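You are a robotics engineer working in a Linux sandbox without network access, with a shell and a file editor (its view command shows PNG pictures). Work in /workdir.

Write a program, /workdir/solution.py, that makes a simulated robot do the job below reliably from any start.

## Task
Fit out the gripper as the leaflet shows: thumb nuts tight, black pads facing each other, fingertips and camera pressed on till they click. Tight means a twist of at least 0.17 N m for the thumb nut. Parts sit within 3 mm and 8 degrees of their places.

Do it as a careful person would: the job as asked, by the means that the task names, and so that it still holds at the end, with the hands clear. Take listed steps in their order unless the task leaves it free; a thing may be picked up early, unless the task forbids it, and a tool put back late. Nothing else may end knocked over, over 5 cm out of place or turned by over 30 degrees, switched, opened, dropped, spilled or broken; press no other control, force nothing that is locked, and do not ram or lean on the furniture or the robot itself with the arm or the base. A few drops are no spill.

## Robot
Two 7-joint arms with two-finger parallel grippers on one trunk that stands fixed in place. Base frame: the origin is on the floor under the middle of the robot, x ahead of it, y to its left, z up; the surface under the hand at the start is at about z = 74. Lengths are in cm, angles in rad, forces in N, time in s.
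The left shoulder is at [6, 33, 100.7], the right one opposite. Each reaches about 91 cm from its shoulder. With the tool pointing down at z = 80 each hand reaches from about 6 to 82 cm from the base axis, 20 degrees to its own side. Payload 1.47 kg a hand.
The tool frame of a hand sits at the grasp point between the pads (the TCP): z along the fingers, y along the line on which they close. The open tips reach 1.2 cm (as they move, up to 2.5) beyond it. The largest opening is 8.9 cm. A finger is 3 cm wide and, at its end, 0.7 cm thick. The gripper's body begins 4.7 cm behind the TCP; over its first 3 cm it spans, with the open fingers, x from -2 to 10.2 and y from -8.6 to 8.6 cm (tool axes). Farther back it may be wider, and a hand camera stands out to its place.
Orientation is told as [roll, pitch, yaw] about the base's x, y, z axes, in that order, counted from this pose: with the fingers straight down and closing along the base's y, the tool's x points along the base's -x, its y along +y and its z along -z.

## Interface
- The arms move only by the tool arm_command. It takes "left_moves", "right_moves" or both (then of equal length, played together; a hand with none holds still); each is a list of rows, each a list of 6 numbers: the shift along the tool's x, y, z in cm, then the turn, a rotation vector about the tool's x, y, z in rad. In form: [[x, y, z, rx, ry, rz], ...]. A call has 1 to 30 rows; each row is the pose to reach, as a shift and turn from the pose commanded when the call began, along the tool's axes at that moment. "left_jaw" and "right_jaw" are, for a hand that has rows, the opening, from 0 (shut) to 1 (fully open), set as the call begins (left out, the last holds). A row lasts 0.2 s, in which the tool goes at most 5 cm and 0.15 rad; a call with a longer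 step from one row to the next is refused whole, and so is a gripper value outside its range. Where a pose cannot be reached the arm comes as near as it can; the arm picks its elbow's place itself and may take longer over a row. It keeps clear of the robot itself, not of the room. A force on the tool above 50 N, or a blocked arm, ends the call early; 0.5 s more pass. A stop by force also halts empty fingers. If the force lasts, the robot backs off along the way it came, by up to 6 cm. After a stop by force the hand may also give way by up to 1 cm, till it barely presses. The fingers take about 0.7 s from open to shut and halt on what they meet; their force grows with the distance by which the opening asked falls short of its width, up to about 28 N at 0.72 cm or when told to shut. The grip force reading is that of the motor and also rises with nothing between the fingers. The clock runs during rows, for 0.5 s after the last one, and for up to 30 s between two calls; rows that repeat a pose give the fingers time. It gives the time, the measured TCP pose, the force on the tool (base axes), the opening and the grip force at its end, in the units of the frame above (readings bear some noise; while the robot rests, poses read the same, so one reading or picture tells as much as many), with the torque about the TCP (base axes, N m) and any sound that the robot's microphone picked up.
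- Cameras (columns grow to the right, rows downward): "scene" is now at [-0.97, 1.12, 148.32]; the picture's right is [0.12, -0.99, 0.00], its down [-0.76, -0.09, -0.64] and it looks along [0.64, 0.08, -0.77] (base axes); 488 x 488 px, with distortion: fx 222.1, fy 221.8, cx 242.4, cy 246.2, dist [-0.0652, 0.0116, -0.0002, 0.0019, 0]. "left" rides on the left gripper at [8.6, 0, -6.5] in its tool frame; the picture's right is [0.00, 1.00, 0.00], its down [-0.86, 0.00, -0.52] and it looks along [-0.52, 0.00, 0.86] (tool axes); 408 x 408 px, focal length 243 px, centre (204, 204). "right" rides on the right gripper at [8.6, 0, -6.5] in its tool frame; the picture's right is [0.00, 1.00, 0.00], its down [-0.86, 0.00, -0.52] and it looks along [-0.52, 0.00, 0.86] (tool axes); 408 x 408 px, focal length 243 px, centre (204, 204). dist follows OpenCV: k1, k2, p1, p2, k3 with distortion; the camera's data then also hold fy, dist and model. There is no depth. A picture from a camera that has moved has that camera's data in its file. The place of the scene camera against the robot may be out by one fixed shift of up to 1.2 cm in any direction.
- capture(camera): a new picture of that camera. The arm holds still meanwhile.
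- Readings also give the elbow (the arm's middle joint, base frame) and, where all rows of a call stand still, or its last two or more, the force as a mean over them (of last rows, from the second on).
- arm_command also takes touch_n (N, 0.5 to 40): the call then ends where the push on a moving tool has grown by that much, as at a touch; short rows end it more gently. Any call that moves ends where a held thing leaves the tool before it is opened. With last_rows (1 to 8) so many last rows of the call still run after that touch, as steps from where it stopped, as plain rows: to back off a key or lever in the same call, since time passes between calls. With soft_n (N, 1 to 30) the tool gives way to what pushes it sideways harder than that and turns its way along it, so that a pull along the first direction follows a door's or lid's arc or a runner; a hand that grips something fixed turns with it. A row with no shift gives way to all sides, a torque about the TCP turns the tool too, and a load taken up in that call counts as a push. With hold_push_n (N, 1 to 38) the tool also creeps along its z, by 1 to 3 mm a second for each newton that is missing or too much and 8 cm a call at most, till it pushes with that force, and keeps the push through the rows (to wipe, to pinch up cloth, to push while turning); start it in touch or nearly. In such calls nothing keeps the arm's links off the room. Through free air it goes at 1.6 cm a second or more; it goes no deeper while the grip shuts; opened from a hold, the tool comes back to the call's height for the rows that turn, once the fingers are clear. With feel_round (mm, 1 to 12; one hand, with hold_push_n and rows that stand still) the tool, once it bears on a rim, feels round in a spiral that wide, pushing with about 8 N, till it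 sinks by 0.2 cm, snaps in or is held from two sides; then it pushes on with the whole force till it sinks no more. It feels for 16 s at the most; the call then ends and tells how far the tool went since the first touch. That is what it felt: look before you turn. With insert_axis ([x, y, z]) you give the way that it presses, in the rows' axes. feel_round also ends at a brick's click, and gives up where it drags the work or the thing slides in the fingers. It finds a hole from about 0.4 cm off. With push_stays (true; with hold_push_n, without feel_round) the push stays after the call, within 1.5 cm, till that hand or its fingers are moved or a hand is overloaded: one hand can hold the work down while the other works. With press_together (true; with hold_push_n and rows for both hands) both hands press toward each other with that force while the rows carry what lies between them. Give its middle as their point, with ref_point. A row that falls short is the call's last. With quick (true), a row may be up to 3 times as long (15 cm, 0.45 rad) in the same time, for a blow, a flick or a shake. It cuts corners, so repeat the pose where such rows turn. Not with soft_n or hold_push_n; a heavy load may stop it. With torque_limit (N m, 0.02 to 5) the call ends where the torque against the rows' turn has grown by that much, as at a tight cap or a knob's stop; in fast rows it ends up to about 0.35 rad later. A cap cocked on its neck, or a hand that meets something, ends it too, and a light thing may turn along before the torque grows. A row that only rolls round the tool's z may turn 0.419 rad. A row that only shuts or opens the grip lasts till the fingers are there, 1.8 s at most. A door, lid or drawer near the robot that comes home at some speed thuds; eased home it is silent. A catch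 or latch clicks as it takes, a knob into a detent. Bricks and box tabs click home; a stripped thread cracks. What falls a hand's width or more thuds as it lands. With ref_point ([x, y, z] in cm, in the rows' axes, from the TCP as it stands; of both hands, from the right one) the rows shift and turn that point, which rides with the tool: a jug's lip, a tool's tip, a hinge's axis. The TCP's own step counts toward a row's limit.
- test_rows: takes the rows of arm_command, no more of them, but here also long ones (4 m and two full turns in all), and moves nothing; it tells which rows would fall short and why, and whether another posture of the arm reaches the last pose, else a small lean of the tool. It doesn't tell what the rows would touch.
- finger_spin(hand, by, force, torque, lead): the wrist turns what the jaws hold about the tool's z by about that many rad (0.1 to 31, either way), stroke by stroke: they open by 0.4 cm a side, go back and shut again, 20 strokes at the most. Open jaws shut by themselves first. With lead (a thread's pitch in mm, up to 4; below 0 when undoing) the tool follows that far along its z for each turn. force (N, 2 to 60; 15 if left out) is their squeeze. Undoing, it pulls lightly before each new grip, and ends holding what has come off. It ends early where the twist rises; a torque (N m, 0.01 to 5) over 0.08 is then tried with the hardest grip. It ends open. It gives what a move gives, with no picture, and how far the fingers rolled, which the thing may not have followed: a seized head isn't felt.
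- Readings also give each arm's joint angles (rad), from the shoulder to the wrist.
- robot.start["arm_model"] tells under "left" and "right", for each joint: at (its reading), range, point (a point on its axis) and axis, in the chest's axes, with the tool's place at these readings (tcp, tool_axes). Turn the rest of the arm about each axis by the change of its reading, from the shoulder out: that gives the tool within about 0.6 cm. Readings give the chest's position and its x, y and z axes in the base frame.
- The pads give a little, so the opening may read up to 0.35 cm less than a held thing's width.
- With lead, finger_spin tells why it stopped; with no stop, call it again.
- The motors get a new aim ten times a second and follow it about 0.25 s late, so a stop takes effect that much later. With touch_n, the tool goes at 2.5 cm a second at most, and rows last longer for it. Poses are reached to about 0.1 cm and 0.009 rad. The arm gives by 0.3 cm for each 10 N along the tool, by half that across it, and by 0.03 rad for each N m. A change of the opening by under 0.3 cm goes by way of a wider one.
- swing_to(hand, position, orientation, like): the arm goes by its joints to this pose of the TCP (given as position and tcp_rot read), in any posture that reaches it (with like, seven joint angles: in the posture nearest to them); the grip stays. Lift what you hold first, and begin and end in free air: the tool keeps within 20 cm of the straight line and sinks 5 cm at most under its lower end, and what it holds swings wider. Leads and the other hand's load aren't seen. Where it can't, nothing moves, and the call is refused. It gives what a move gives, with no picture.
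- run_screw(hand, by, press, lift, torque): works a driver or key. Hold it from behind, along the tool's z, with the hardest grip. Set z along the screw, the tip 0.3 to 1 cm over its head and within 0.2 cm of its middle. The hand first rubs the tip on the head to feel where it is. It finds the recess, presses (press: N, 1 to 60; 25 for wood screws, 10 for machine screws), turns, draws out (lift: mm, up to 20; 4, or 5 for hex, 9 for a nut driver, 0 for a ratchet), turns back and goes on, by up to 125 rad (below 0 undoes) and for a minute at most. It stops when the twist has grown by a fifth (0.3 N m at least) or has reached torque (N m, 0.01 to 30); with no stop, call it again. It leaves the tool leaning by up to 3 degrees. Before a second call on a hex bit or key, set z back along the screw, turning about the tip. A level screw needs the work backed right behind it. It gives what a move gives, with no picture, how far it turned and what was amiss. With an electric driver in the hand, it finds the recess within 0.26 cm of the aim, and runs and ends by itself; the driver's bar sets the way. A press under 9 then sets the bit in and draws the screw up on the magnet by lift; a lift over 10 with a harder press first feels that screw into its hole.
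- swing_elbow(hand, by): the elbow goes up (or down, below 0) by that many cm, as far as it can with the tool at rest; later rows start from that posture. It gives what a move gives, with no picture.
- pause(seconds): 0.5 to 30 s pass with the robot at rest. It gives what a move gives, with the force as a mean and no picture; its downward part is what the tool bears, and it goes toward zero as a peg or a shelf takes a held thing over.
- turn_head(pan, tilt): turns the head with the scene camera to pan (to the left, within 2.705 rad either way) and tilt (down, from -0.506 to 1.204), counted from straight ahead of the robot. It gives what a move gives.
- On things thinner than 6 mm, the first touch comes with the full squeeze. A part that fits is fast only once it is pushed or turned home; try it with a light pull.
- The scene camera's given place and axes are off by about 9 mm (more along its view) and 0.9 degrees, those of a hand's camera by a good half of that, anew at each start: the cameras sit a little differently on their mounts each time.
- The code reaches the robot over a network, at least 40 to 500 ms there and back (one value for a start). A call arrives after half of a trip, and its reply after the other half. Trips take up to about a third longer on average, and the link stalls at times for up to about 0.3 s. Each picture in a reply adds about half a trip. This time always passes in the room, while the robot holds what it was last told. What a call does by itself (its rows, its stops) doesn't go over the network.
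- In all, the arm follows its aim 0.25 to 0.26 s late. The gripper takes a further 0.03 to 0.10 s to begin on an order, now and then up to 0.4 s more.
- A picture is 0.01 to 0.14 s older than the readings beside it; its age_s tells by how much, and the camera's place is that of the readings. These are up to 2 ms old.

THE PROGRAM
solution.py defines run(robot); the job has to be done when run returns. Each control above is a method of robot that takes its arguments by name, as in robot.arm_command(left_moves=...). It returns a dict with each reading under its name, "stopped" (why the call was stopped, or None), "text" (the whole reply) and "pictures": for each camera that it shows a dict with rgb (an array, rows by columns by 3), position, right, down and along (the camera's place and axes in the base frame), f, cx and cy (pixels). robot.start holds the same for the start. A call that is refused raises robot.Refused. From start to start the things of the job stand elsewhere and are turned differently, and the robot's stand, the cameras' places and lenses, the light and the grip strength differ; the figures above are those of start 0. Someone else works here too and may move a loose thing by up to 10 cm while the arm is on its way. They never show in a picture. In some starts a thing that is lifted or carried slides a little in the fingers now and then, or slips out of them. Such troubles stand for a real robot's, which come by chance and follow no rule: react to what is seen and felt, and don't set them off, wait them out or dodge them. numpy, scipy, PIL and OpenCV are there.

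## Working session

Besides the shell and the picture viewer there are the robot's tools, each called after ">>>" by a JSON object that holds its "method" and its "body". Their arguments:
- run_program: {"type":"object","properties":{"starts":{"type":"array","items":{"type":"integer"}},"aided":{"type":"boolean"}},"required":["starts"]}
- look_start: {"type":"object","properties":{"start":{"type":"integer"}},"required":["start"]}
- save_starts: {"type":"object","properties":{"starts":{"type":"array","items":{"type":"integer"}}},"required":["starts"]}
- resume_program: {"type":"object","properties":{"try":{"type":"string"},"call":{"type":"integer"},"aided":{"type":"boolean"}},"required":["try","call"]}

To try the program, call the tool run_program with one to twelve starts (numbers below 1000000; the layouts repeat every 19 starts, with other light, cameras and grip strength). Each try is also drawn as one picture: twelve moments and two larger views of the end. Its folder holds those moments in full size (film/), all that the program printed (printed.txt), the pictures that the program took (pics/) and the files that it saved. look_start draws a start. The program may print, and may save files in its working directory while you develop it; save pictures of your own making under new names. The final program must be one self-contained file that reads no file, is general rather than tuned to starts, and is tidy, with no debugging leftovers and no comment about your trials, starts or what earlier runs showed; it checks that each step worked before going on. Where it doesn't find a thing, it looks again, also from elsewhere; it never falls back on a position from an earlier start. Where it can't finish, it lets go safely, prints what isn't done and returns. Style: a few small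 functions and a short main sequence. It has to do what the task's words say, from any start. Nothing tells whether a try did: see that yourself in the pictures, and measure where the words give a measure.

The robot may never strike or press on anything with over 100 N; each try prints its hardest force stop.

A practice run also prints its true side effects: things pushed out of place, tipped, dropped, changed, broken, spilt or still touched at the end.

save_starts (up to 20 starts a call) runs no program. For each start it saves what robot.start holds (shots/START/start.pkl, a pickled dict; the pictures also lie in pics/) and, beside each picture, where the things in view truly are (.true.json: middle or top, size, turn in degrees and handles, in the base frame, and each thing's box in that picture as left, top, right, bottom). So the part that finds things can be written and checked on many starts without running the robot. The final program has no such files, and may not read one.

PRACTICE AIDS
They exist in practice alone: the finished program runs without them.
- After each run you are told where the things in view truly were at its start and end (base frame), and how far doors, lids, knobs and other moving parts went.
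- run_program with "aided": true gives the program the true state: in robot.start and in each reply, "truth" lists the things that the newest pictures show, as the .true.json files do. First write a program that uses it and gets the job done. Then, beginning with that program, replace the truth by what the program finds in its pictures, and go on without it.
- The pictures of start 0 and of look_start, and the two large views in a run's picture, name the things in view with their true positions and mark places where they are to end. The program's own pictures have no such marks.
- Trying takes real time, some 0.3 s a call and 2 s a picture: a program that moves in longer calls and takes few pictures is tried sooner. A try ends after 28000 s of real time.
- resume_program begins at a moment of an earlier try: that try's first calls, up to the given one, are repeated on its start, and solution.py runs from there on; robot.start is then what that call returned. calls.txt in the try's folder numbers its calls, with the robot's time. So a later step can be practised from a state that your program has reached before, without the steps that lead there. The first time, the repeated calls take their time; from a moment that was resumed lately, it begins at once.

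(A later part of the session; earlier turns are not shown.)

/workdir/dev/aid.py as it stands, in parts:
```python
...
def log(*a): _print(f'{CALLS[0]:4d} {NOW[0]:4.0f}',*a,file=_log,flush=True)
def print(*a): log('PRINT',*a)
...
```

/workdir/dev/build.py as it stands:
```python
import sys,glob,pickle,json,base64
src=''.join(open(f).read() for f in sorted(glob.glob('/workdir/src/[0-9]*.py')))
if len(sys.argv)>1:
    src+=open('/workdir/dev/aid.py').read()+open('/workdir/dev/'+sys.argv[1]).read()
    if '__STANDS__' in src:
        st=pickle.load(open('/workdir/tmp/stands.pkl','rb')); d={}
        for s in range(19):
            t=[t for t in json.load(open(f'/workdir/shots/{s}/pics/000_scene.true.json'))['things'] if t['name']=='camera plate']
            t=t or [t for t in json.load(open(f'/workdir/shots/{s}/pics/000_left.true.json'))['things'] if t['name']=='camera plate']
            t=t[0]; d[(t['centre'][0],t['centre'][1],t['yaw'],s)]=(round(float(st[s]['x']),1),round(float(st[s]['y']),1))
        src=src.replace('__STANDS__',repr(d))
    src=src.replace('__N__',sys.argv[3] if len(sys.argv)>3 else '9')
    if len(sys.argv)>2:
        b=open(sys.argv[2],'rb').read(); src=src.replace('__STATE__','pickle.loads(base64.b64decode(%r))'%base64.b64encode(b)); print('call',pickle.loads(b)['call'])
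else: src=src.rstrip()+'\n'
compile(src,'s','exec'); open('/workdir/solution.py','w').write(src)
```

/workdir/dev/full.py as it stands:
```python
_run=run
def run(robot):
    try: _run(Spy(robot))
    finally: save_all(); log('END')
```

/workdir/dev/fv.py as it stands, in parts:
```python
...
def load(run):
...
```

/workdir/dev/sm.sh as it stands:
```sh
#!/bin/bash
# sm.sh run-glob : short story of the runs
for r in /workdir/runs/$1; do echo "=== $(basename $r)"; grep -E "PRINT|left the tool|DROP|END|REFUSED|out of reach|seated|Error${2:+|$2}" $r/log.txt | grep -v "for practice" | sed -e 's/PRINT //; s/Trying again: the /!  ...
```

```bash
cd /workdir; sed -n '/^ *399 /,/^ *540 /p' runs/025_start72/log.txt | cut -c1-210 | head -80; ls runs/025_start72 runs/025_start72/film
```

```text
 399  702      seat #79 q=0.84 [66.783  7.206 85.458] [-0.014 -0.017  1.582]
 399  702      seat #80 q=0.59 [66.797  7.197 85.781] [-0.039 -0.032  1.604]
 399  702      seat #81 q=0.52 [66.805  7.206 86.122] [-0.001  0.003  1.591]
 399  702      seat #82 q=0.35 [66.8    7.181 86.686] [-0.003 -0.005  1.547]
 399  702   seated [66.8    7.175 85.397] [-0.     0.     1.568]
 400  704 == state 4 gripper finger
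 400  704 PRINT shift gripper finger
 400  704  pick thumb nut cost 3.6 right w2.4+1.8 turn 0.0 from [67.3 -1.6 74.7] G[-0.4  0.   3.2] pick 102/10 place -133/10 rest 0>0 to [44.  12.  74.7] z[0. 0. 1.]
 406  725    refit #83 1.27 [ 0.27 -0.09  0.  ] [-0. -0.  0.]
 409  728    refit #84 1.25 [ 0.27 -0.12  0.  ] [-0. -0.  0.]
 409  728    refit #85 1.44 [ 0.27 -0.11  0.01] [-0. -0. -0.]
 418  743    hold #86 q 0.78 0.78 moved [-0.01  0.01 -0.01] [ 0.001 -0.02  -0.   ] w 2.37
 420  747    arm_co: row 7 (right hand): touch;  F [-0.9, 0.1, -0.7] Tz 0.02 w 2.37
 421  748   let go F [-0.5 -0.5 -0.8] w 2.37
 426  754    refit #87 1.18 [ 0.02 -0.01  0.  ] [-0.  0. -0.]
 427  755 == state 4 gripper finger
 427  755   mem 208 cpu 161
 427  755 PRINT shift gripper finger
 427  755  pick thumb nut cost 1.0 right w2.4+1.8 turn 0.0 from [67.9 -6.6 74.7] G[-0.   0.   2.8] pick -152/0 place -137/0 rest 0>0 to [46.   0.  74.7] z[0. 0. 1.]
 432  768    refit #88 1.10 [-0.03 -0.07 -0.  ] [-0.087  0.085  0.001]
 435  770    refit #89 1.18 [ 0.05  0.01 -0.  ] [-0. -0. -0.]
 435  770    refit #90 1.28 [ 0.05  0.01 -0.01] [-0. -0. -0.]
 443  782    hold #91 q 0.74 0.74 moved [-0.01  0.01 -0.04] [ 0.001 -0.025  0.   ] w 2.4
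 445  786    arm_co: row 7 (right hand): touch;  F [0.0, 1.4, -0.6] Tz 0.0 w 2.4
 446  787   let go F [ 0.3  0.3 -0.1] w 2.4
 451  793    refit #92 1.16 [0.03 0.   0.  ] [-0.  0.  0.]
 452  794 == state 4 gripper finger
 452  794 PRINT shift gripper finger
 452  794  pick wrist camera cost 0.1 right w4.4+1.8 turn 0.0 from [60.8 -8.2 75.4] G[-0.   0.   2.6] pick 166/0 place -154/0 rest 0>0 to [ 48.  -12.   75.5] z[0. 0. 1.]
 456  805    refit #93 1.31 [-0.05 -0.23  0.01] [-0.    -0.     0.044]
 459  808    refit #94 1.33 [-0.05 -0.27  0.04] [-0.    -0.     0.046]
 459  808    refit #95 1.43 [-0.04 -0.26  0.05] [-0.    -0.     0.047]
 466  817    hold #96 q 0.9 0.9 moved [ 0.06  0.01 -0.03] [ 0.005 -0.002 -0.002] w 4.42
 468  820    arm_co: row 7 (right hand): touch;  F [-0.5, -0.3, 0.5] Tz 0.0 w 4.42
 469  822   let go F [ 0.2 -0.1 -0.5] w 4.42
 474  828    refit #97 1.31 [-0.06 -0.02  0.03] [-0.     0.    -0.002]
 475  829 == state 4 gripper finger
 475  829 PRINT shift gripper finger
 475  829 PRINT Trying again: the gripper finger cannot be gripped where it seems to lie
 476  836 == state 4
 476  836   mem 208 cpu 184
 492  861   find gripper finger 3 fl 74.0 0.70 #98 [82.5  1.8 75.1] rest 2 z[-0.03 -1.   -0.  ] x[-1.    0.03  0.  ]
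 492  861   find gripper finger 3 fl 74.9 1.08 #99 [70.5  4.8 76.4] rest 2 z[ 1.   -0.01 -0.01] x[-0.01 -0.99 -0.11]
 492  861   find gripper finger 3 fl 78.7 0.31 #100 [70.4  2.1 81.8] rest 3 z[-0.98  0.19  0.  ] x[-0.  0. -1.]
 492  861   find gripper finger 3 fl 85.4 0.45 #101 [66.3 15.5 89.1] rest 0 z[ 0. -0.  1.] x[-0.49 -0.87 -0.  ]
 492  861   find gripper finger 3 fl 87.0 0.35 #102 [75.5  0.  88.1] rest 1 z[ 0.03 -1.   -0.  ] x[1.   0.03 0.  ]
 492  861   find gripper finger 3 fl 91.5 0.45 #103 [72.7  7.1 92.6] rest 1 z[0.2  0.98 0.  ] x[-0.98  0.2   0.  ]
 507  915   find gripper finger 6 fl 74.0 1.18 #104 [70.5  4.8 76.4] rest 2 z[ 1.   -0.02 -0.01] x[-0.02 -0.99 -0.11]
 508  922 == state 4 gripper finger
 508  922 PRINT shift gripper finger
 508  922 PRINT Trying again: the gripper finger cannot be gripped where it seems to lie
 509  928 == state 4
 522  956   find gripper finger 3 fl 74.0 0.77 #105 [70.4  4.6 75.1] rest 2 z[ 1.   -0.02  0.  ] x[-0.02 -1.   -0.  ]
 522  956   find gripper finger 3 fl 74.9 1.07 #106 [70.5  4.8 76.3] rest 2 z[ 1.   -0.01 -0.01] x[-0.01 -0.99 -0.11]
 522  956   find gripper finger 3 fl 78.7 0.32 #107 [70.3  2.4 81.8] rest 3 z[ 0.99 -0.14  0.  ] x[ 0.  0. -1.]
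 522  956   find gripper finger 3 fl 85.4 0.43 #108 [81.5  5.1 86.5] rest 2 z[ 1.   -0.03  0.  ] x[-0.03 -1.    0.  ]
 522  956   find gripper finger 3 fl 87.0 0.41 #109 [81.3  6.2 88.1] rest 1 z[ 1.   -0.03  0.  ] x[0.03 1.   0.  ]
 522  956   find gripper finger 3 fl 91.5 0.50 #110 [72.7  7.2 92.6] rest 1 z[0.26 0.96 0.  ] x[-0.96  0.26 -0.  ]
 534 1004   find gripper finger 6 fl 74.0 1.18 #111 [70.5  4.8 76.3] rest 2 z[ 1.   -0.02 -0.  ] x[-0.02 -0.99 -0.1 ]
 535 1011 == state 4 gripper finger
 535 1011 PRINT shift gripper finger
 535 1011 PRINT Trying again: the gripper finger cannot be gripped where it seems to lie
 536 1018 == state 4
 552 1048   find gripper finger 3 fl 74.0 1.12 #112 [70.5  4.8 76.3] rest 2 z[ 1.   -0.01 -0.01] x[-0.01 -0.99 -0.11]
 564 1079   find gripper finger 6 fl 74.0 1.16 #113 [70.5  4.8 76.3] rest 2 z[ 1.   -0.01 -0.01] x[-0.01 -0.99 -0.1 ]
 565 1085 == state 4 gripper finger
 565 1085 PRINT shift gripper finger
 565 1085 PRINT Trying again: the gripper finger cannot be gripped where it seems to lie
 566 1092 == state 4
 581 1122   find gripper finger 3 fl 74.0 1.13 #114 [70.5  4.8 76.3] rest 2 z[ 1.   -0.02  0.  ] x[-0.02 -0.99 -0.11]
 596 1155   find gripper finger 6 fl 74.0 1.17 #115 [70.5  4.8 76.4] rest 2 z[ 1.   -0.02 -0.  ] x[-0.02 -0.99 -0.11]
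 597 1161 == state 4 gripper finger
 597 1161 PRINT shift gripper finger
 597 1161 PRINT Trying again: the gripper finger cannot be gripped where it seems to lie
 598 1169 == state 4
 613 1199   find gripper finger 3 fl 74.0 1.02 #116 [70.5  4.8 76.4] rest 2 z[ 1.   -0.01 -0.01] x[-0.01 -0.99 -0.11]
 613 1199   find gripper finger 3 fl 74.9 1.03 #117 [70.5  4.8 76.4] rest 2 z[ 1.   -0.01 -0.01] x[-0.01 -0.99 -0.11]
 613 1199   find gripper finger 3 fl 78.7 0.28 #118 [70.5  2.2 81.8] rest 3 z[ 0.99 -0.12 -0.  ] x[-0. -0. -1.]
 613 1199   find gripper finger 3 fl 85.4 0.45 #119 [81.5  5.8 86.5] rest 1 z[ 1.   -0.03  0.  ] x[ 0.03  1.   -0.  ]
 613 1199   find gripper finger 3 fl 87.0 0.47 #120 [81.3  6.2 88.1] rest 1 z[ 1.   -0.03  0.  ] x[0.03 1.   0.  ]
runs/025_start72:
calls.txt
film
film.png
fits.pkl
log.pkl
log.txt
pics
printed.txt
solution.py
state_116.pkl
state_170.pkl
state_199.pkl
state_236.pkl
state_254.pkl
state_280.pkl
state_318.pkl
state_340.pkl
state_370.pkl
state_400.pkl
state_427.pkl
state_452.pkl
state_475.pkl
state_476.pkl
state_508.pkl
state_509.pkl
state_535.pkl
state_536.pkl
state_565.pkl
state_566.pkl
state_597.pkl
state_598.pkl
state_627.pkl
state_628.pkl
state_656.pkl
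state_657.pkl
state_687.pkl
state_688.pkl
state_71.pkl
state_716.pkl
state_717.pkl
state_72.pkl
state_745.pkl
state_746.pkl
state_775.pkl
state_776.pkl
state_806.pkl
state_807.pkl
state_838.pkl
state_839.pkl
state_869.pkl
state_870.pkl
state_901.pkl
state_902.pkl
state_91.pkl
state_931.pkl
state_932.pkl
state_960.pkl
views.pkl

runs/025_start72/film:
00_0s.png
01_58s.png
02_148s.png
03_242s.png
04_379s.png
05_585s.png
06_941s.png
07_1169s.png
08_1517s.png
09_1890s.png
10_2451s.png
11_2954s.png
```

```bash
cd /workdir; python3 dev/build.py full.py
```

```text
(no output)
```

>>> {"method": "run_program", "body": {"starts": [80,81,82,83,84,85], "aided": false}}

```text
start 80: the program ran to its end; ended at 1541 s after 722 calls; force stops 0; side effects: none; picture: runs/026_start80/film.png
truly, at the start (base frame, cm): camera plate middle [60.5, 28.8, 76.2], turned -170.0 degrees; gripper body middle [50.7, 8.5, 78.1], turned -160.0 degrees; gripper finger middle [73.1, -21.9, 77.6], turned -70.0 degrees; gripper finger middle [75.3, 12.2, 77.6], turned -180.0 degrees; thumb nut middle [73.2, 20.5, 74.7], turned 30.0 degrees; fingertip middle [45.4, -18.4, 75.4], turned 86.0 degrees; thumb nut middle [53.8, -5.2, 74.7], turned -14.0 degrees; fingertip middle [73.4, -6.3, 75.4], turned -132.0 degrees; wrist camera middle [61.5, -4.2, 75.4], turned 17.0 degrees; plate rest middle [61.2, 27.6, 74.7], turned -65.0 degrees
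truly, at the end (base frame, cm): camera plate middle [63.8, 11.4, 78.8], turned -90.0 degrees; gripper body middle [66.8, 11.5, 82.8], turned 89.0 degrees; gripper finger middle [66.7, 7.1, 89.0], turned -91.0 degrees; gripper finger middle [66.8, 15.9, 89.0], turned 88.0 degrees; thumb nut middle [66.7, 5.2, 86.9], turned -106.0 degrees; fingertip middle [66.8, 13.3, 92.6], turned 91.0 degrees; thumb nut middle [66.9, 17.8, 86.9], turned -37.0 degrees; fingertip middle [66.8, 9.7, 92.6], turned -89.0 degrees; wrist camera middle [60.2, 11.4, 80.1], turned 90.0 degrees; plate rest middle [61.2, 27.6, 74.7], turned -65.0 degrees

start 81: the program ran to its end; ended at 1933 s after 1053 calls; force stops 0; side effects: none; picture: runs/026_start81/film.png
truly, at the start (base frame, cm): camera plate middle [46.7, 20.2, 74.8], turned 77.0 degrees; gripper body middle [70.9, 32.9, 78.1], turned 58.0 degrees; gripper finger middle [65.9, -2.8, 77.6], turned -135.0 degrees; gripper finger middle [58.6, -15.2, 77.6], turned 40.0 degrees; thumb nut middle [72.4, 21.6, 74.7], turned -113.0 degrees; fingertip middle [58.2, -4.3, 75.4], turned 52.0 degrees; thumb nut middle [46.5, -27.9, 74.7], turned -90.0 degrees; fingertip middle [49.0, -1.8, 75.4], turned -17.0 degrees; wrist camera middle [74.1, 5.8, 75.4], turned -114.0 degrees; plate rest middle [58.8, 28.5, 74.7], turned -90.0 degrees
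truly, at the end (base frame, cm): camera plate middle [63.8, 11.4, 78.8], turned -89.0 degrees; gripper body middle [66.8, 11.5, 82.8], turned -91.0 degrees; gripper finger middle [66.7, 7.0, 89.0], turned -91.0 degrees; gripper finger middle [66.8, 15.9, 89.0], turned 91.0 degrees; thumb nut middle [66.9, 17.8, 86.9], turned -106.0 degrees; fingertip middle [66.9, 13.3, 92.6], turned 92.0 degrees; thumb nut middle [66.7, 5.2, 86.9], turned -1.0 degrees; fingertip middle [66.8, 9.6, 92.6], turned -91.0 degrees; wrist camera middle [60.2, 11.3, 80.1], turned 91.0 degrees; plate rest middle [58.8, 28.5, 74.7], turned -90.0 degrees

start 82: the program ran to its end; ended at 1501 s after 823 calls; force stops 0; side effects: none; picture: runs/026_start82/film.png
truly, at the start (base frame, cm): camera plate middle [47.0, 24.1, 75.7], turned 15.0 degrees; gripper body middle [72.7, 23.1, 78.1], turned -113.0 degrees; gripper finger middle [49.4, 3.9, 77.6], turned -83.0 degrees; gripper finger middle [53.9, -11.3, 77.6], turned 23.0 degrees; thumb nut middle [76.2, -2.5, 74.7], turned -179.0 degrees; fingertip middle [74.4, -29.0, 75.4], turned -39.0 degrees; thumb nut middle [66.6, -15.8, 74.7], turned -67.0 degrees; fingertip middle [65.5, -8.1, 75.4], turned -170.0 degrees; wrist camera middle [39.4, -1.7, 75.4], turned 47.0 degrees; plate rest middle [49.3, 15.5, 74.7], turned -106.0 degrees
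truly, at the end (base frame, cm): camera plate middle [63.8, 6.5, 78.8], turned -90.0 degrees; gripper body middle [66.8, 6.5, 82.8], turned 89.0 degrees; gripper finger middle [66.8, 2.1, 89.0], turned -90.0 degrees; gripper finger middle [66.8, 10.9, 89.0], turned 90.0 degrees; thumb nut middle [66.9, 12.8, 86.9], turned -65.0 degrees; fingertip middle [66.8, 4.7, 92.6], turned -91.0 degrees; thumb nut middle [66.7, 0.2, 86.9], turned -19.0 degrees; fingertip middle [66.8, 8.3, 92.6], turned 91.0 degrees; wrist camera middle [60.2, 6.5, 80.1], turned -91.0 degrees; plate rest middle [49.3, 15.5, 74.7], turned -106.0 degrees

start 83: the program ran to its end; ended at 1267 s after 766 calls; force stops 0; side effects: none; picture: runs/026_start83/film.png
truly, at the start (base frame, cm): camera plate middle [50.3, 20.2, 75.9], turned 178.0 degrees; gripper body middle [69.4, 25.4, 78.1], turned -87.0 degrees; gripper finger middle [59.6, -7.1, 77.6], turned 109.0 degrees; gripper finger middle [65.9, -1.5, 77.6], turned -116.0 degrees; thumb nut middle [42.6, -9.7, 74.7], turned -99.0 degrees; fingertip middle [75.3, 14.9, 75.4], turned -7.0 degrees; thumb nut middle [69.0, -31.8, 74.7], turned -3.0 degrees; fingertip middle [46.6, 9.5, 75.4], turned -177.0 degrees; wrist camera middle [70.1, -16.5, 75.4], turned 73.0 degrees; plate rest middle [50.2, 26.7, 74.7], turned -56.0 degrees
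truly, at the end (base frame, cm): camera plate middle [63.8, 11.5, 78.8], turned -90.0 degrees; gripper body middle [66.8, 11.5, 82.8], turned -91.0 degrees; gripper finger middle [66.8, 15.9, 89.0], turned 90.0 degrees; gripper finger middle [66.7, 7.1, 89.0], turned -91.0 degrees; thumb nut middle [66.9, 17.8, 86.9], turned -113.0 degrees; fingertip middle [66.8, 9.7, 92.6], turned -92.0 degrees; thumb nut middle [66.7, 5.2, 86.9], turned 44.0 degrees; fingertip middle [66.8, 13.3, 92.6], turned 90.0 degrees; wrist camera middle [60.2, 11.5, 80.1], turned 90.0 degrees; plate rest middle [50.2, 26.7, 74.7], turned -56.0 degrees

start 84: the program ran to its end; ended at 1271 s after 774 calls; force stops 0; side effects: none; picture: runs/026_start84/film.png
truly, at the start (base frame, cm): camera plate middle [54.0, 22.6, 75.8], turned -115.0 degrees; gripper body middle [76.6, 22.0, 78.1], turned 71.0 degrees; gripper finger middle [64.7, -16.8, 77.6], turned -49.0 degrees; gripper finger middle [68.3, -34.3, 77.6], turned -118.0 degrees; thumb nut middle [65.5, -8.7, 74.7], turned 41.0 degrees; fingertip middle [61.3, -42.0, 75.4], turned 106.0 degrees; thumb nut middle [57.4, 13.1, 74.7], turned -115.0 degrees; fingertip middle [57.8, -15.2, 75.4], turned -52.0 degrees; wrist camera middle [59.7, -4.4, 75.4], turned 51.0 degrees; plate rest middle [60.7, 21.7, 74.7], turned -78.0 degrees
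truly, at the end (base frame, cm): camera plate middle [68.8, 1.5, 78.8], turned -90.0 degrees; gripper body middle [71.8, 1.5, 82.8], turned -91.0 degrees; gripper finger middle [71.8, 5.9, 89.0], turned 89.0 degrees; gripper finger middle [71.7, -2.9, 89.0], turned -91.0 degrees; thumb nut middle [71.7, -4.8, 86.9], turned -19.0 degrees; fingertip middle [71.8, 3.3, 92.6], turned 90.0 degrees; thumb nut middle [71.9, 7.8, 86.9], turned -153.0 degrees; fingertip middle [71.8, -0.3, 92.6], turned -88.0 degrees; wrist camera middle [65.3, 1.5, 80.1], turned 90.0 degrees; plate rest middle [60.7, 21.7, 74.7], turned -79.0 degrees

start 85: the program ran to its end; ended at 2118 s after 1207 calls; force stops 0; side effects: none; picture: runs/026_start85/film.png
truly, at the start (base frame, cm): camera plate middle [63.9, 22.2, 76.2], turned 148.0 degrees; gripper body middle [74.5, 18.3, 78.1], turned 96.0 degrees; gripper finger middle [60.0, -27.3, 77.6], turned -82.0 degrees; gripper finger middle [69.0, -10.7, 77.6], turned -34.0 degrees; thumb nut middle [54.9, 7.6, 74.7], turned 94.0 degrees; fingertip middle [51.0, -9.4, 75.4], turned -110.0 degrees; thumb nut middle [77.3, -17.9, 74.7], turned -28.0 degrees; fingertip middle [73.9, 4.4, 75.4], turned 122.0 degrees; wrist camera middle [46.1, -2.3, 75.4], turned 90.0 degrees; plate rest middle [62.0, 23.0, 74.7], turned -91.0 degrees
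truly, at the end (base frame, cm): camera plate middle [63.8, 1.6, 78.8], turned -91.0 degrees; gripper body middle [66.8, 1.5, 82.8], turned 89.0 degrees; gripper finger middle [66.9, 5.9, 89.0], turned 88.0 degrees; gripper finger middle [66.7, -2.9, 89.0], turned -90.0 degrees; thumb nut middle [66.9, 7.8, 86.9], turned 2.0 degrees; fingertip middle [66.8, 3.3, 92.6], turned 88.0 degrees; thumb nut middle [66.7, -4.8, 86.9], turned 25.0 degrees; fingertip middle [66.7, -0.3, 92.6], turned -88.0 degrees; wrist camera middle [60.1, 1.7, 80.1], turned 89.0 degrees; plate rest middle [62.0, 23.0, 74.7], turned -91.0 degrees
```

```bash
cd /workdir; W=170 dev/sm.sh '026_*' 'tight|hand\)?:.*torque NEVER' | head -150
```

```text
=== 026_start80
 108 270 shift gripper body
 160 355 seated
 450 950 tight True
 455 957 seated
 456 959 shift thumb nut
 604 1344 tight True
 609 1352 seated
 722 1541 END
=== 026_start81
 79 148 shift wrist camera
 132 249 seated
 211 362 ! gripper finger slipped out of the fingers
 241 421 shift gripper finger
 295 509 ! gripper finger is not where it was
 328 568 shift gripper finger
 390 655 seated
 524 962 tight True
 529 968 seated
 807 1549 tight True
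 812 1555 seated
 932 1736 ! wrist camera sits badly in the fingers
1040 1915 seated
1053 1933 END
=== 026_start82
 98 181 shift thumb nut
 158 275 seated
 363 666 tight True
 368 672 seated
 552 1042 tight True
 557 1048 seated
 601 1112 shift fingertip
 659 1197 ! fingertip sits badly in the fingers
 675 1221 ! fingertip is not where it was
 725 1346 shift fingertip
 791 1446 seated
 823 1501 END
=== 026_start83
 91 166 shift fingertip
 109 211 ! fingertip has slid in the fingers
 153 271 seated
 430 728 tight True
 435 734 seated
 612 1060 tight True
 617 1066 seated
 766 1267 END
=== 026_start84
 111 205 seated
 392 661 tight True
 397 667 seated
 422 702 ! thumb nut sits badly in the fingers
 441 726 ! thumb nut is not where it was
 667 1124 tight True
 672 1130 seated
 774 1271 END
=== 026_start85
 94 153 shift fingertip
 107 201 arm_co: row 1 (left hand): the held thing left the tool; F [0.2, 0.0, 0.2] Tz -0.03 w 0.53
 109 202 ! fingertip slipped out of the fingers
 151 276 arm_co: row 11 (left hand): the held thing left the tool; F [-1.1, -0.5, 0.3] Tz -0.01 w 3.55
 151 276 ! left hand was stopped on its way
 152 277 ! camera plate slipped out of the fingers
 211 366 seated
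 255 428 swing_: stopped (right hand): the held thing left the tool; F [0.1, -0.8, 0.0] Tz -0.01 w 0.0
 255 428 ! right arm was stopped
 256 429 ! gripper finger slipped out of the fingers
 294 500 swing_: stopped (right hand): the held thing left the tool; F [0.1, -0.6, -0.8] Tz 0.03 w 0.27
 294 500 ! right arm was stopped
 295 501 ! gripper finger slipped out of the fingers
 324 555 shift gripper finger
 337 580 arm_co: row 7 (right hand): the held thing left the tool; F [0.1, -0.8, 0.5] Tz 0.03 w 0.0
 337 580 ! right hand was stopped on its way
 338 581 ! gripper finger slipped out of the fingers
 365 631 shift gripper finger
 390 670 REFUSED swing_to it found no way there; nothing moved
 432 720 seated
 433 721 shift gripper finger
 442 733 Trying again: there is no room to grip the gripper finger this way
 443 734 shift gripper finger
 505 811 seated
 641 1112 tight True
 646 1118 seated
 817 1516 tight True
 822 1522 seated
 864 1576 shift fingertip
 880 1606 ! fingertip did not come between the fingers
 908 1677 shift fingertip
 971 1754 seated
1003 1799 ! wrist camera sits badly in the fingers
1136 2012 arm_co: row 8 (right hand): the held thing left the tool; F [-0.3, -0.3, -0.3] Tz 0.01 w 2.43
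1136 2012 ! right hand was stopped on its way
1137 2014 ! wrist camera slipped out of the fingers
1202 2115 seated
1203 2118 END
```

View /workdir/runs/026_start85/film.png

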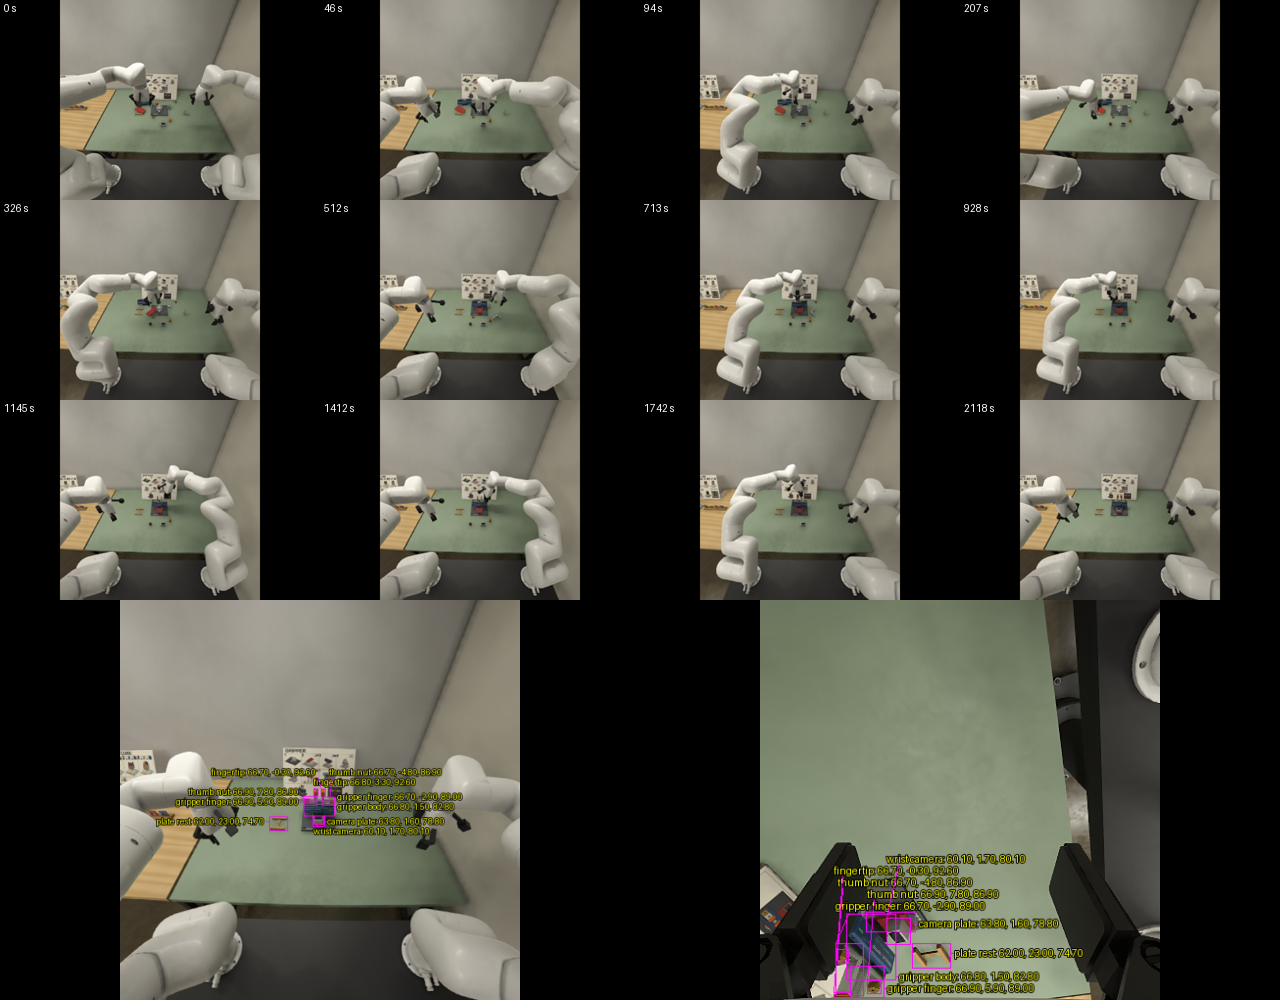

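```bash
cd /workdir; grep -vE "seat #|support|mem|refit" runs/026_start85/log.txt | sed -n '/^ *94 /,/^ *505 /p' | cut -c1-220
```

```text
  94  153 == state 1
  94  153 PRINT shift fingertip
  94  153  pick fingertip cost 5.7 left w2.6+1.8 turn 0.0 from [73.9  4.4 75.4] G[-1.1  0.   3.9] pick 124/10 place -130/10 rest 0>0 to [44.  12.  75.4] z[0. 0. 1.]
 107  201    arm_co: row 1 (left hand): the held thing left the tool;  F [0.2, 0.0, 0.2] Tz -0.03 w 0.53
 109  202 PRINT Trying again: the fingertip slipped out of the fingers
 110  203 == state 1
 123  222   find fingertip 3 fl 74.0 1.01 #18 [46.7  9.7 75. ] rest 4 z[-0.96 -0.27  0.  ] x[0. 0. 1.]
 123  222   find fingertip 3 fl 74.9 0.21 #19 [72.4 14.  76.3] rest 5 z[ 0.  0. -1.] x[-0.99 -0.13 -0.  ]
 123  222   find fingertip 3 fl 78.7 0.00 None
 123  222   find fingertip 3 fl 85.4 0.00 None
 123  222   find fingertip 3 fl 87.0 0.00 None
 123  222   find fingertip 3 fl 91.5 0.00 None
 137  250   find fingertip 6 fl 74.0 1.03 #20 [46.7  9.7 75. ] rest 4 z[-0.96 -0.27 -0.  ] x[-0.  0.  1.]
 138  255 == state 1
 139  259 == state 1 camera plate
 139  259  pick camera plate cost 2.0 left w5.6+1.8 turn 0 from [64.  22.2 76.2] G[-1.5  0.   2.4] pick 58/0 place -180/0 rest 0>0 to [63.8  1.5 78.8] z[0. 0. 1.]
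 151  276    arm_co: row 11 (left hand): the held thing left the tool;  F [-1.1, -0.5, 0.3] Tz -0.01 w 3.55
 151  276 PRINT Trying again: the left hand was stopped on its way
 152  277 PRINT Trying again: the camera plate slipped out of the fingers
 153  278 == state 1
 165  300   find camera plate 3 fl 74.0 1.29 #24 [61.7  9.7 76. ] rest 0 z[0.04 0.09 0.99] x[ 0.76 -0.64  0.03]
 179  327   find camera plate 6 fl 74.0 1.34 #25 [61.7  9.7 76. ] rest 0 z[0.04 0.09 1.  ] x[ 0.76 -0.64  0.03]
 180  330 == state 1 camera plate
 180  330  pick camera plate cost 4.3 left w5.6+1.8 turn 0 from [61.7  9.7 76. ] G[-5.7  0.   2. ] pick 140/6 place -180/0 rest 0>0 to [63.8  1.5 78.8] z[0. 0. 1.]
 197  353    hold #29 q 0.84 0.84 moved [0.06 0.01 0.18] [-0.008 -0.016  0.002] w 5.6
 200  354    hold #30 q 0.85 0.85 moved [ 0. -0.  0.] [-0.002 -0.    -0.   ] w 5.6
 203  356    hold #31 q 0.84 0.84 moved [-0. -0.  0.] [-0. -0. -0.] w 5.6
 205  359    arm_co: row 9 (left hand): touch;  F [-0.8, 0.2, 0.9] Tz 0.02 w 5.6
 206  360   inserted [-0.05  0.05  0.  ] [-0.001 -0.002 -0.001]
 206  360   let go F [ 0.8 -0.8 -0.4] w 5.6
 211  366   seated [66.821  1.501 78.015] [-0.  0.  0.]
 212  367 == state 2 gripper body
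 212  367  pick gripper body cost 2.9 left w5.0+1.8 turn 0 from [74.5 18.4 78.2] G[0.  0.1 5. ] pick 96/10 place 90/10 rest 0>0 to [66.8  1.5 82.9] z[0. 0. 1.]
 228  387    hold #39 q 0.74 0.74 moved [-0.09  0.03  0.23] [-0.004 -0.001 -0.002] w 5.01
 231  389    hold #40 q 0.74 0.74 moved [-0.  0.  0.] [-0.001 -0.    -0.   ] w 5.01
 233  392    arm_co: row 8 (left hand): touch;  F [-3.1, 0.0, -2.4] Tz 0.08 w 5.01
 234  393   inserted [-0.01 -0.02  0.03] [-0.002  0.007  0.002]
 234  393   let go F [-5.   0.3 -2.7] w 5.01
 239  399   seated [66.821  1.501 78.715] [-0.  0.  0.]
 240  400 == state 3 gripper finger
 240  400  pick gripper finger cost 5.7 right w1.2+1.8 turn 0 from [ 60.  -27.3  77.7] G[ 2.5 -0.2  5.6] pick -172/10 place 0/10 rest 0>0 to [66.8  5.9 89.1] z[0. 0. 1.]
 255  428    swing_: stopped (right hand): the held thing left the tool;  F [0.1, -0.8, 0.0] Tz -0.01 w 0.0
 255  428 PRINT Trying again: the right arm was stopped
 256  429 PRINT Trying again: the gripper finger slipped out of the fingers
 257  430 == state 3
 268  449   find gripper finger 3 fl 74.0 1.35 #48 [ 60.2 -27.3  77.7] rest 0 z[-0.  0.  1.] x[-0.15  0.99 -0.  ]
 281  476   find gripper finger 6 fl 74.0 1.33 #49 [ 60.3 -27.3  77.7] rest 0 z[0. 0. 1.] x[-0.15  0.99  0.  ]
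 282  480 == state 3 gripper finger
 282  480  pick gripper finger cost 7.2 right w2.2+1.8 turn 0 from [ 60.3 -27.3  77.7] G[2.8 0.  3.9] pick 99/20 place -90/20 rest 0>0 to [66.8  5.9 89.1] z[0. 0. 1.]
 294  500    swing_: stopped (right hand): the held thing left the tool;  F [0.1, -0.6, -0.8] Tz 0.03 w 0.27
 294  500 PRINT Trying again: the right arm was stopped
 295  501 PRINT Trying again: the gripper finger slipped out of the fingers
 296  502 == state 3
 311  527   find gripper finger 3 fl 74.0 1.28 #53 [ 53.1 -15.8  75.1] rest 2 z[-0.65  0.76 -0.  ] x[0.76 0.65 0.  ]
 323  551   find gripper finger 6 fl 74.0 1.34 #54 [ 53.1 -15.8  75.1] rest 2 z[-0.65  0.76  0.  ] x[ 0.76  0.65 -0.  ]
 324  555 == state 3 gripper finger
 324  555 PRINT shift gripper finger
 324  555  pick gripper finger cost 4.8 right w1.2+1.8 turn 0.0 from [ 69.1 -10.7  77.7] G[2.5 1.  6.3] pick -124/10 place -40/10 rest 0>0 to [ 38.  -16.   77.7] z[0. 0. 1.]
 337  580    arm_co: row 7 (right hand): the held thing left the tool;  F [0.1, -0.8, 0.5] Tz 0.03 w 0.0
 337  580 PRINT Trying again: the right hand was stopped on its way
 338  581 PRINT Trying again: the gripper finger slipped out of the fingers
 339  582 == state 3
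 351  601   find gripper finger 3 fl 74.0 1.28 #58 [ 60.2 -14.9  76. ] rest 2 z[-0.77 -0.58  0.26] x[-0.6   0.8  -0.01]
 364  627   find gripper finger 6 fl 74.0 1.32 #59 [ 60.2 -14.9  76. ] rest 2 z[-0.77 -0.58  0.26] x[-0.6  0.8 -0. ]
 365  631 == state 3 gripper finger
 365  631 PRINT shift gripper finger
 365  631  pick gripper finger cost 11.4 right w1.2+1.8 turn 0.0 from [ 53.1 -15.8  75.1] G[ 2.5 -2.1  5.4] pick -49/20 place -180/70 rest 2>0 to [44.  24.  77.7] z[0. 0. 1.]
 381  658    hold #63 q 0.79 0.79 moved [-0.03  0.02 -0.05] [ 0.002  0.003 -0.001] w 1.21
 383  662    arm_co: row 8 (right hand): touch;  F [-1.0, 0.0, -0.2] Tz 0.01 w 1.21
 384  663   let go F [-0.7  0.9  0.8] w 1.21
 390  670 == state 3 gripper finger
 390  670  pick gripper finger cost 2.8 left w1.2+1.8 turn 0 from [43.9 23.9 77.7] G[ 2.5 -0.7  5.6] pick 180/0 place -180/0 rest 0>0 to [66.8  5.9 89.1] z[0. 0. 1.]
 390  670 REFUSED swing_to it found no way there; nothing moved
 390  670 REFUSED swing_to it found no way there; nothing moved
 390  670 REFUSED swing_to it found no way there; nothing moved
 390  670 REFUSED swing_to it found no way there; nothing moved
 421  708    hold #68 q 0.89 0.89 moved [ 0.01  0.01 -0.06] [-0.001 -0.004 -0.001] w 1.2
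 424  710    hold #70 q 0.89 0.89 moved [ 0.    0.   -0.01] [-0.    -0.001 -0.   ] w 1.2
 426  713    arm_co: row 9 (left hand): touch;  F [-0.2, 0.5, 0.8] Tz -0.04 w 1.2
 427  714   inserted [-0.04 -0.04  0.11] [-0.002  0.001  0.009]
 427  714   let go F [-0.4  0.8 -1. ] w 1.2
 432  720   seated [66.848  5.884 85.381] [-0.    0.   -1.57]
 433  721 == state 4 gripper finger
 433  721 PRINT shift gripper finger
 433  721  pick gripper finger cost 8.9 left w1.2+1.8 turn 0.0 from [ 60.2 -14.9  76. ] G[ 2.5 -0.9  5.1] pick 37/15 place 40/60 rest 2>0 to [ 38.  -16.   77.7] z[0. 0. 1.]
 442  733 PRINT Trying again: there is no room to grip the gripper finger this way
 443  734 == state 4 gripper finger
 443  734 PRINT shift gripper finger
 443  734  pick gripper finger cost 15.0 left w1.2+1.8 turn 0.0 from [ 60.3 -14.5  75.1] G[ 2.5 -2.1  5.4] pick 29/19 place 40/70 rest 2>0 to [44.  24.  77.7] z[0. 0. 1.]
 468  762    hold #82 q 0.63 0.63 moved [-0.04  0.01  0.  ] [ 0.001 -0.002 -0.005] w 1.19
 470  765    arm_co: row 7 (left hand): touch;  F [0.0, -0.5, 1.1] Tz -0.03 w 1.19
 471  766   let go F [ 0.1 -0.6  0.1] w 1.19
 477  773 == state 4 gripper finger
 477  773  pick gripper finger cost 4.5 left w1.2+1.8 turn 0 from [44.  23.9 77.7] G[2.5 0.3 6.4] pick -140/10 place -180/10 rest 0>0 to [66.9 -2.9 89. ] z[0. 0. 1.]
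 494  799    hold #87 q 0.9 0.9 moved [-0.04 -0.   -0.02] [-0.001 -0.002  0.003] w 1.2
 497  800    hold #89 q 0.92 0.92 moved [ 0.01 -0.01 -0.02] [ 0.001 -0.     0.001] w 1.2
 499  804    arm_co: row 9 (left hand): touch;  F [0.1, 0.5, -0.5] Tz 0.02 w 1.2
 500  805   inserted [-0.12  0.07  0.08] [-0.002 -0.001  0.001]
 500  805   let go F [ 0.2  0.1 -0.4] w 1.2
 505  811   seated [66.884 -2.892 85.378] [0.    0.    1.585]
```

```bash
cd /workdir; for s in 80 81 82 83 84 85; do echo == $s; grep -E "heard|torque|tight" runs/026_start$s/log.txt | cut -c1-230; done
```

```text
== 80
 444  938    arm_co: row 5 (left hand): the torque grew by the amount asked;  F [-0.1, 1.2, 0.4] Tz -0.13 w 2.38
 447  945    arm_co: row 4 (left hand): the torque grew by the amount asked;  F [-0.6, 1.1, -0.5] Tz -0.08 w 2.35
 450  950    arm_co: row 5 (left hand): the torque grew by the amount asked;  F [-0.9, 1.4, -0.5] Tz 0.01 w 2.34
 450  950   tight True
 598 1330    arm_co: row 10 (left hand): the torque grew by the amount asked;  F [0.8, -0.3, 0.1] Tz 0.1 w 2.4
 601 1338    arm_co: row 6 (left hand): the torque grew by the amount asked;  F [0.1, 0.2, -0.4] Tz -0.01 w 2.35
 604 1344    arm_co: row 7 (left hand): the torque grew by the amount asked;  F [0.6, -0.3, -0.3] Tz -0.01 w 2.37
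 604 1344   tight True
 636 1397    arm_co: heard: snap | row 10 (left hand): touch;  F [-2.0, 1.9, 2.1] Tz 0.0 w 2.6
 675 1461    arm_co: heard: snap | row 11 (right hand): touch;  F [0.7, 1.3, 1.0] Tz 0.01 w 2.6
 705 1512    arm_co: heard: snap | row 8 (right hand): touch;  F [-0.5, 2.1, 0.4] Tz 0.05 w 4.43
== 81
 512  924    arm_co: row 3 (left hand): the torque grew by the amount asked;  F [0.2, 1.1, -0.5] Tz -0.09 w 2.35
 524  962    arm_co: row 8 (left hand): the torque grew by the amount asked;  F [0.0, 0.1, 0.9] Tz 0.0 w 2.36
 524  962   tight True
 711 1316    arm_co: row 4 (right hand): the torque grew by the amount asked;  F [-0.9, 0.7, -0.1] Tz 0.0 w 2.38
 777 1472    arm_co: row 7 (right hand): the torque grew by the amount asked;  F [-0.8, -1.1, 0.0] Tz -0.04 w 2.36
 795 1517    arm_co: row 2 (right hand): the torque grew by the amount asked;  F [-0.1, 1.0, -0.7] Tz 0.02 w 2.36
 807 1549    arm_co: row 3 (right hand): the torque grew by the amount asked;  F [-1.7, 0.4, 1.2] Tz 0.04 w 2.38
 807 1549   tight True
 836 1594    arm_co: heard: snap | row 10 (left hand): touch;  F [-1.9, 0.3, 0.4] Tz 0.01 w 1.85
 889 1675    arm_co: the left tool went since the first touch: [-0.02, 0.05, -0.59] | heard: snap | row 2 (left hand): it sank and bears again, or is held from two sides;  F [0.8, -0.1, 0.6] Tz 0.0 w 2.61
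1034 1907    arm_co: heard: snap | row 8 (right hand): touch;  F [1.1, 0.5, -3.3] Tz -0.02 w 4.42
== 82
 357  656    arm_co: row 9 (left hand): the torque grew by the amount asked;  F [-1.7, 0.0, -0.2] Tz -0.09 w 2.36
 360  662    arm_co: row 3 (left hand): the torque grew by the amount asked;  F [0.4, -0.1, -0.2] Tz -0.04 w 2.38
 363  666    arm_co: row 4 (left hand): the torque grew by the amount asked;  F [-0.6, 0.6, -1.2] Tz 0.0 w 2.34
 363  666   tight True
 546 1032    arm_co: row 6 (right hand): the torque grew by the amount asked;  F [1.8, 1.2, 0.4] Tz -0.14 w 2.32
 549 1037    arm_co: row 3 (right hand): the torque grew by the amount asked;  F [1.7, 0.2, -0.3] Tz -0.03 w 2.35
 552 1042    arm_co: row 3 (right hand): the torque grew by the amount asked;  F [0.0, 0.6, -0.6] Tz -0.02 w 2.37
 552 1042   tight True
 594 1103    arm_co: heard: snap | row 10 (left hand): touch;  F [-2.3, 0.9, 1.2] Tz -0.03 w 2.6
 785 1438    arm_co: heard: snap | row 10 (left hand): touch;  F [-1.3, 0.9, 0.1] Tz 0.0 w 2.61
 813 1486    arm_co: heard: snap | row 7 (left hand): touch;  F [-2.2, 1.0, 0.1] Tz 0.04 w 4.38
== 83
 424  715    arm_co: row 5 (left hand): the torque grew by the amount asked;  F [-0.1, 0.9, 0.1] Tz -0.09 w 2.39
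 427  721    arm_co: row 9 (left hand): the torque grew by the amount asked;  F [0.1, -0.2, 0.5] Tz -0.04 w 2.34
 430  728    arm_co: row 10 (left hand): the torque grew by the amount asked;  F [-0.1, 1.2, 0.8] Tz -0.03 w 2.35
 430  728   tight True
 606 1049    arm_co: row 7 (right hand): the torque grew by the amount asked;  F [1.5, 0.2, -0.1] Tz -0.11 w 2.35
 609 1055    arm_co: row 7 (right hand): the torque grew by the amount asked;  F [-0.7, -0.3, -0.7] Tz -0.04 w 2.35
 612 1060    arm_co: row 7 (right hand): the torque grew by the amount asked;  F [-0.4, -0.4, 0.0] Tz -0.01 w 2.36
 612 1060   tight True
 668 1144    arm_co: the left tool went since the first touch: [-0.14, 0.06, -1.4] | heard: snap | row 2 (left hand): it sank and bears again, or is held from two sides;  F [0.5, -1.2, 0.3] Tz 0.0 w 2.6
 711 1194    arm_co: the left tool went since the first touch: [-0.03, 0.05, -1.33] | heard: snap | row 2 (left hand): it sank and bears again, or is held from two sides;  F [0.0, 0.1, 1.2] Tz 0.0 w 2.61
 749 1245    arm_co: heard: snap | row 8 (right hand): touch;  F [-0.1, -0.3, 0.7] Tz 0.0 w 4.4
== 84
 386  650    arm_co: row 4 (left hand): the torque grew by the amount asked;  F [-0.4, -0.9, -0.3] Tz -0.07 w 2.38
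 389  656    arm_co: row 7 (left hand): the torque grew by the amount asked;  F [0.2, 1.8, -0.2] Tz -0.07 w 2.38
 392  661    arm_co: row 8 (left hand): the torque grew by the amount asked;  F [-0.2, 0.5, 0.2] Tz 0.01 w 2.35
 392  661   tight True
 661 1112    arm_co: row 7 (right hand): the torque grew by the amount asked;  F [0.8, -0.2, 0.1] Tz 0.02 w 2.37
 664 1118    arm_co: row 7 (right hand): the torque grew by the amount asked;  F [-0.1, -0.7, -0.2] Tz -0.05 w 2.34
 667 1124    arm_co: row 8 (right hand): the torque grew by the amount asked;  F [0.4, 0.0, 0.1] Tz -0.04 w 2.36
 667 1124   tight True
 693 1159    arm_co: heard: snap | row 11 (right hand): touch;  F [0.0, -1.1, 0.6] Tz 0.02 w 1.86
 732 1209    arm_co: the right tool went since the first touch: [0.05, 0.27, -1.48] | heard: snap | row 2 (right hand): it sank and bears again, or is held from two sides;  F [0.3, 0.4, 2.2] Tz -0.02 w 2.6
 763 1258    arm_co: heard: snap | row 8 (right hand): touch;  F [0.1, 0.5, -0.2] Tz -0.06 w 4.4
 766 1260    arm_co: heard: pop F [0.2, -0.6, 0.3] Tz 0.02 w 5.3
== 85
 629 1075    arm_co: row 5 (left hand): the torque grew by the amount asked;  F [0.0, -0.3, 0.6] Tz -0.04 w 2.37
 641 1112    arm_co: row 11 (left hand): the torque grew by the amount asked;  F [1.0, 1.0, 0.3] Tz 0.04 w 2.37
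 641 1112   tight True
 766 1368    arm_co: row 9 (right hand): the torque grew by the amount asked;  F [-0.5, -0.2, -1.0] Tz 0.0 w 2.34
 790 1437    arm_co: row 2 (right hand): the torque grew by the amount asked;  F [-1.1, 1.6, -0.2] Tz 0.02 w 2.4
 805 1482    arm_co: row 3 (right hand): the torque grew by the amount asked;  F [-2.1, 0.3, 1.5] Tz 0.02 w 2.33
 817 1516    arm_co: row 3 (right hand): the torque grew by the amount asked;  F [0.4, -0.4, 0.0] Tz -0.01 w 2.38
 817 1516   tight True
 857 1569    arm_co: heard: snap | row 11 (left hand): touch;  F [-2.6, 0.0, 1.8] Tz -0.02 w 2.6
 965 1747    arm_co: heard: snap | row 10 (left hand): touch;  F [-0.1, -1.0, 1.1] Tz 0.03 w 2.6
```

```bash
cd /workdir; sed -n '/^ *740 /,$p' runs/026_start84/log.txt | cut -c1-230; echo; sed -n '/^ *975 /,$p' runs/026_start85/log.txt | grep -v "seat #" | cut -c1-230; grep -c pop runs/0*/log.txt | grep -v ":0"
```

```text
runs/026_start84/log.txt:1
```

```bash
cd /workdir; cat dev/jl.py; python3 - <<'E'
import pickle
L=pickle.load(open('runs/026_start84/log.pkl','rb'))
for i in range(758,770):
    n,k,r=L[i-1]; kk={a:(b if not a.endswith('moves') else (len(b),[round(x,2) for x in b[-1]])) for a,b in k.items()}
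    print(i,n,kk,r.get('right_position'),r.get('right_tcp_rot'),r.get('right_force'),r.get('right_torque'),r.get('right_gripper_width'),r.get('heard'),r.get('stopped'))
E
```

```text
import pickle,sys,numpy as np
np.set_printoptions(suppress=True,precision=2,linewidth=200)
L=pickle.load(open(sys.argv[1]+'/log.pkl','rb')); h=sys.argv[2]; off=int(sys.argv[5]) if len(sys.argv)>5 else 0
for i in range(int(sys.argv[3]),int(sys.argv[4])+1):
    n,k,r=L[i-1-off]
    if n!='capture': print(i,n[:5],len(k.get(h+'_moves',[])),np.array(r[h+'_position']).round(1),np.array(r[h+'_tcp_rot']),'J',np.array(r[h+'_joint angles']),'E',np.array(r[h+'_elbow']).round(0))
758 capture {'camera': 'right'} None None None None None None None
759 arm_command {'right_moves': (1, [0.05, 0.0, 0.72, 0.0, 0.01, -0.0])} [65.03, 1.51, 83.36] [-0.003, -0.159, 0.005] [1.2, -1.0, 0.1] [-0.02, 0.03, 0.03] 4.4 None None
760 arm_command {'right_moves': (1, [0.0, 0.0, 0.0, -0.0, 0.0, -0.0])} [65.01, 1.5, 83.32] [-0.003, -0.159, 0.005] [0.7, 0.3, -1.0] [-0.02, 0.02, -0.02] 4.4 None None
761 capture {'camera': 'right'} None None None None None None None
762 arm_command {'right_moves': (1, [0.04, 0.0, 0.01, 0.0, -0.0, -0.0])} [65.01, 1.5, 83.33] [-0.003, -0.159, 0.005] [-0.2, 0.1, -0.8] [-0.03, 0.04, 0.0] 4.4 None None
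763 arm_command {'touch_n': 18, 'right_moves': (11, [0.66, 0.02, 4.01, -0.0, 0.0, 0.0])} [64.91, 1.51, 81.98] [-0.002, -0.169, 0.001] [0.1, 0.5, -0.2] [0.04, 0.0, -0.06] 4.4 snap stopped in row 8 (right hand): the force on the tool changed by as much as was asked; the commanded pose now lies on the row's line, as far along as the tool got
764 arm_command {'right_moves': (3, [0.0, 0.0, 0.0, 0.0, -0.0, -0.0])} [64.91, 1.51, 81.98] [-0.002, -0.167, 0.001] [-2.5, -1.0, 1.2] [-0.01, -0.05, -0.07] 4.4 None None
765 arm_command {'right_moves': (1, [0.0, 0.0, 0.0, -0.0, 0.0, -0.0])} [64.93, 1.52, 81.97] [-0.002, -0.163, 0.002] [-3.2, -1.0, 0.7] [0.03, -0.2, -0.04] 4.4 None None
766 arm_command {'right_moves': (1, [0.0, 0.0, 0.0, 0.0, 0.0, 0.0]), 'right_jaw': 0.5961754780652418} [64.97, 1.51, 81.89] [-0.002, -0.162, 0.011] [0.2, -0.6, 0.3] [-0.02, 0.0, 0.02] 5.3 pop None
767 arm_command {'touch_n': 12, 'right_moves': (4, [0.0, 0.0, -6.5, -0.0, 0.0, -0.0])} [64.03, 1.49, 88.37] [-0.002, -0.164, 0.011] [-0.1, 0.3, -0.1] [0.04, 0.01, -0.03] 5.3 None None
768 arm_command {'right_moves': (1, [0.0, 0.0, 0.0, 0.0, -0.0, 0.0])} [64.03, 1.49, 88.33] [-0.002, -0.162, 0.011] [0.0, -0.1, 0.1] [0.0, 0.02, 0.02] 5.3 None None
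769 capture {'camera': 'right'} None None None None None None None
```

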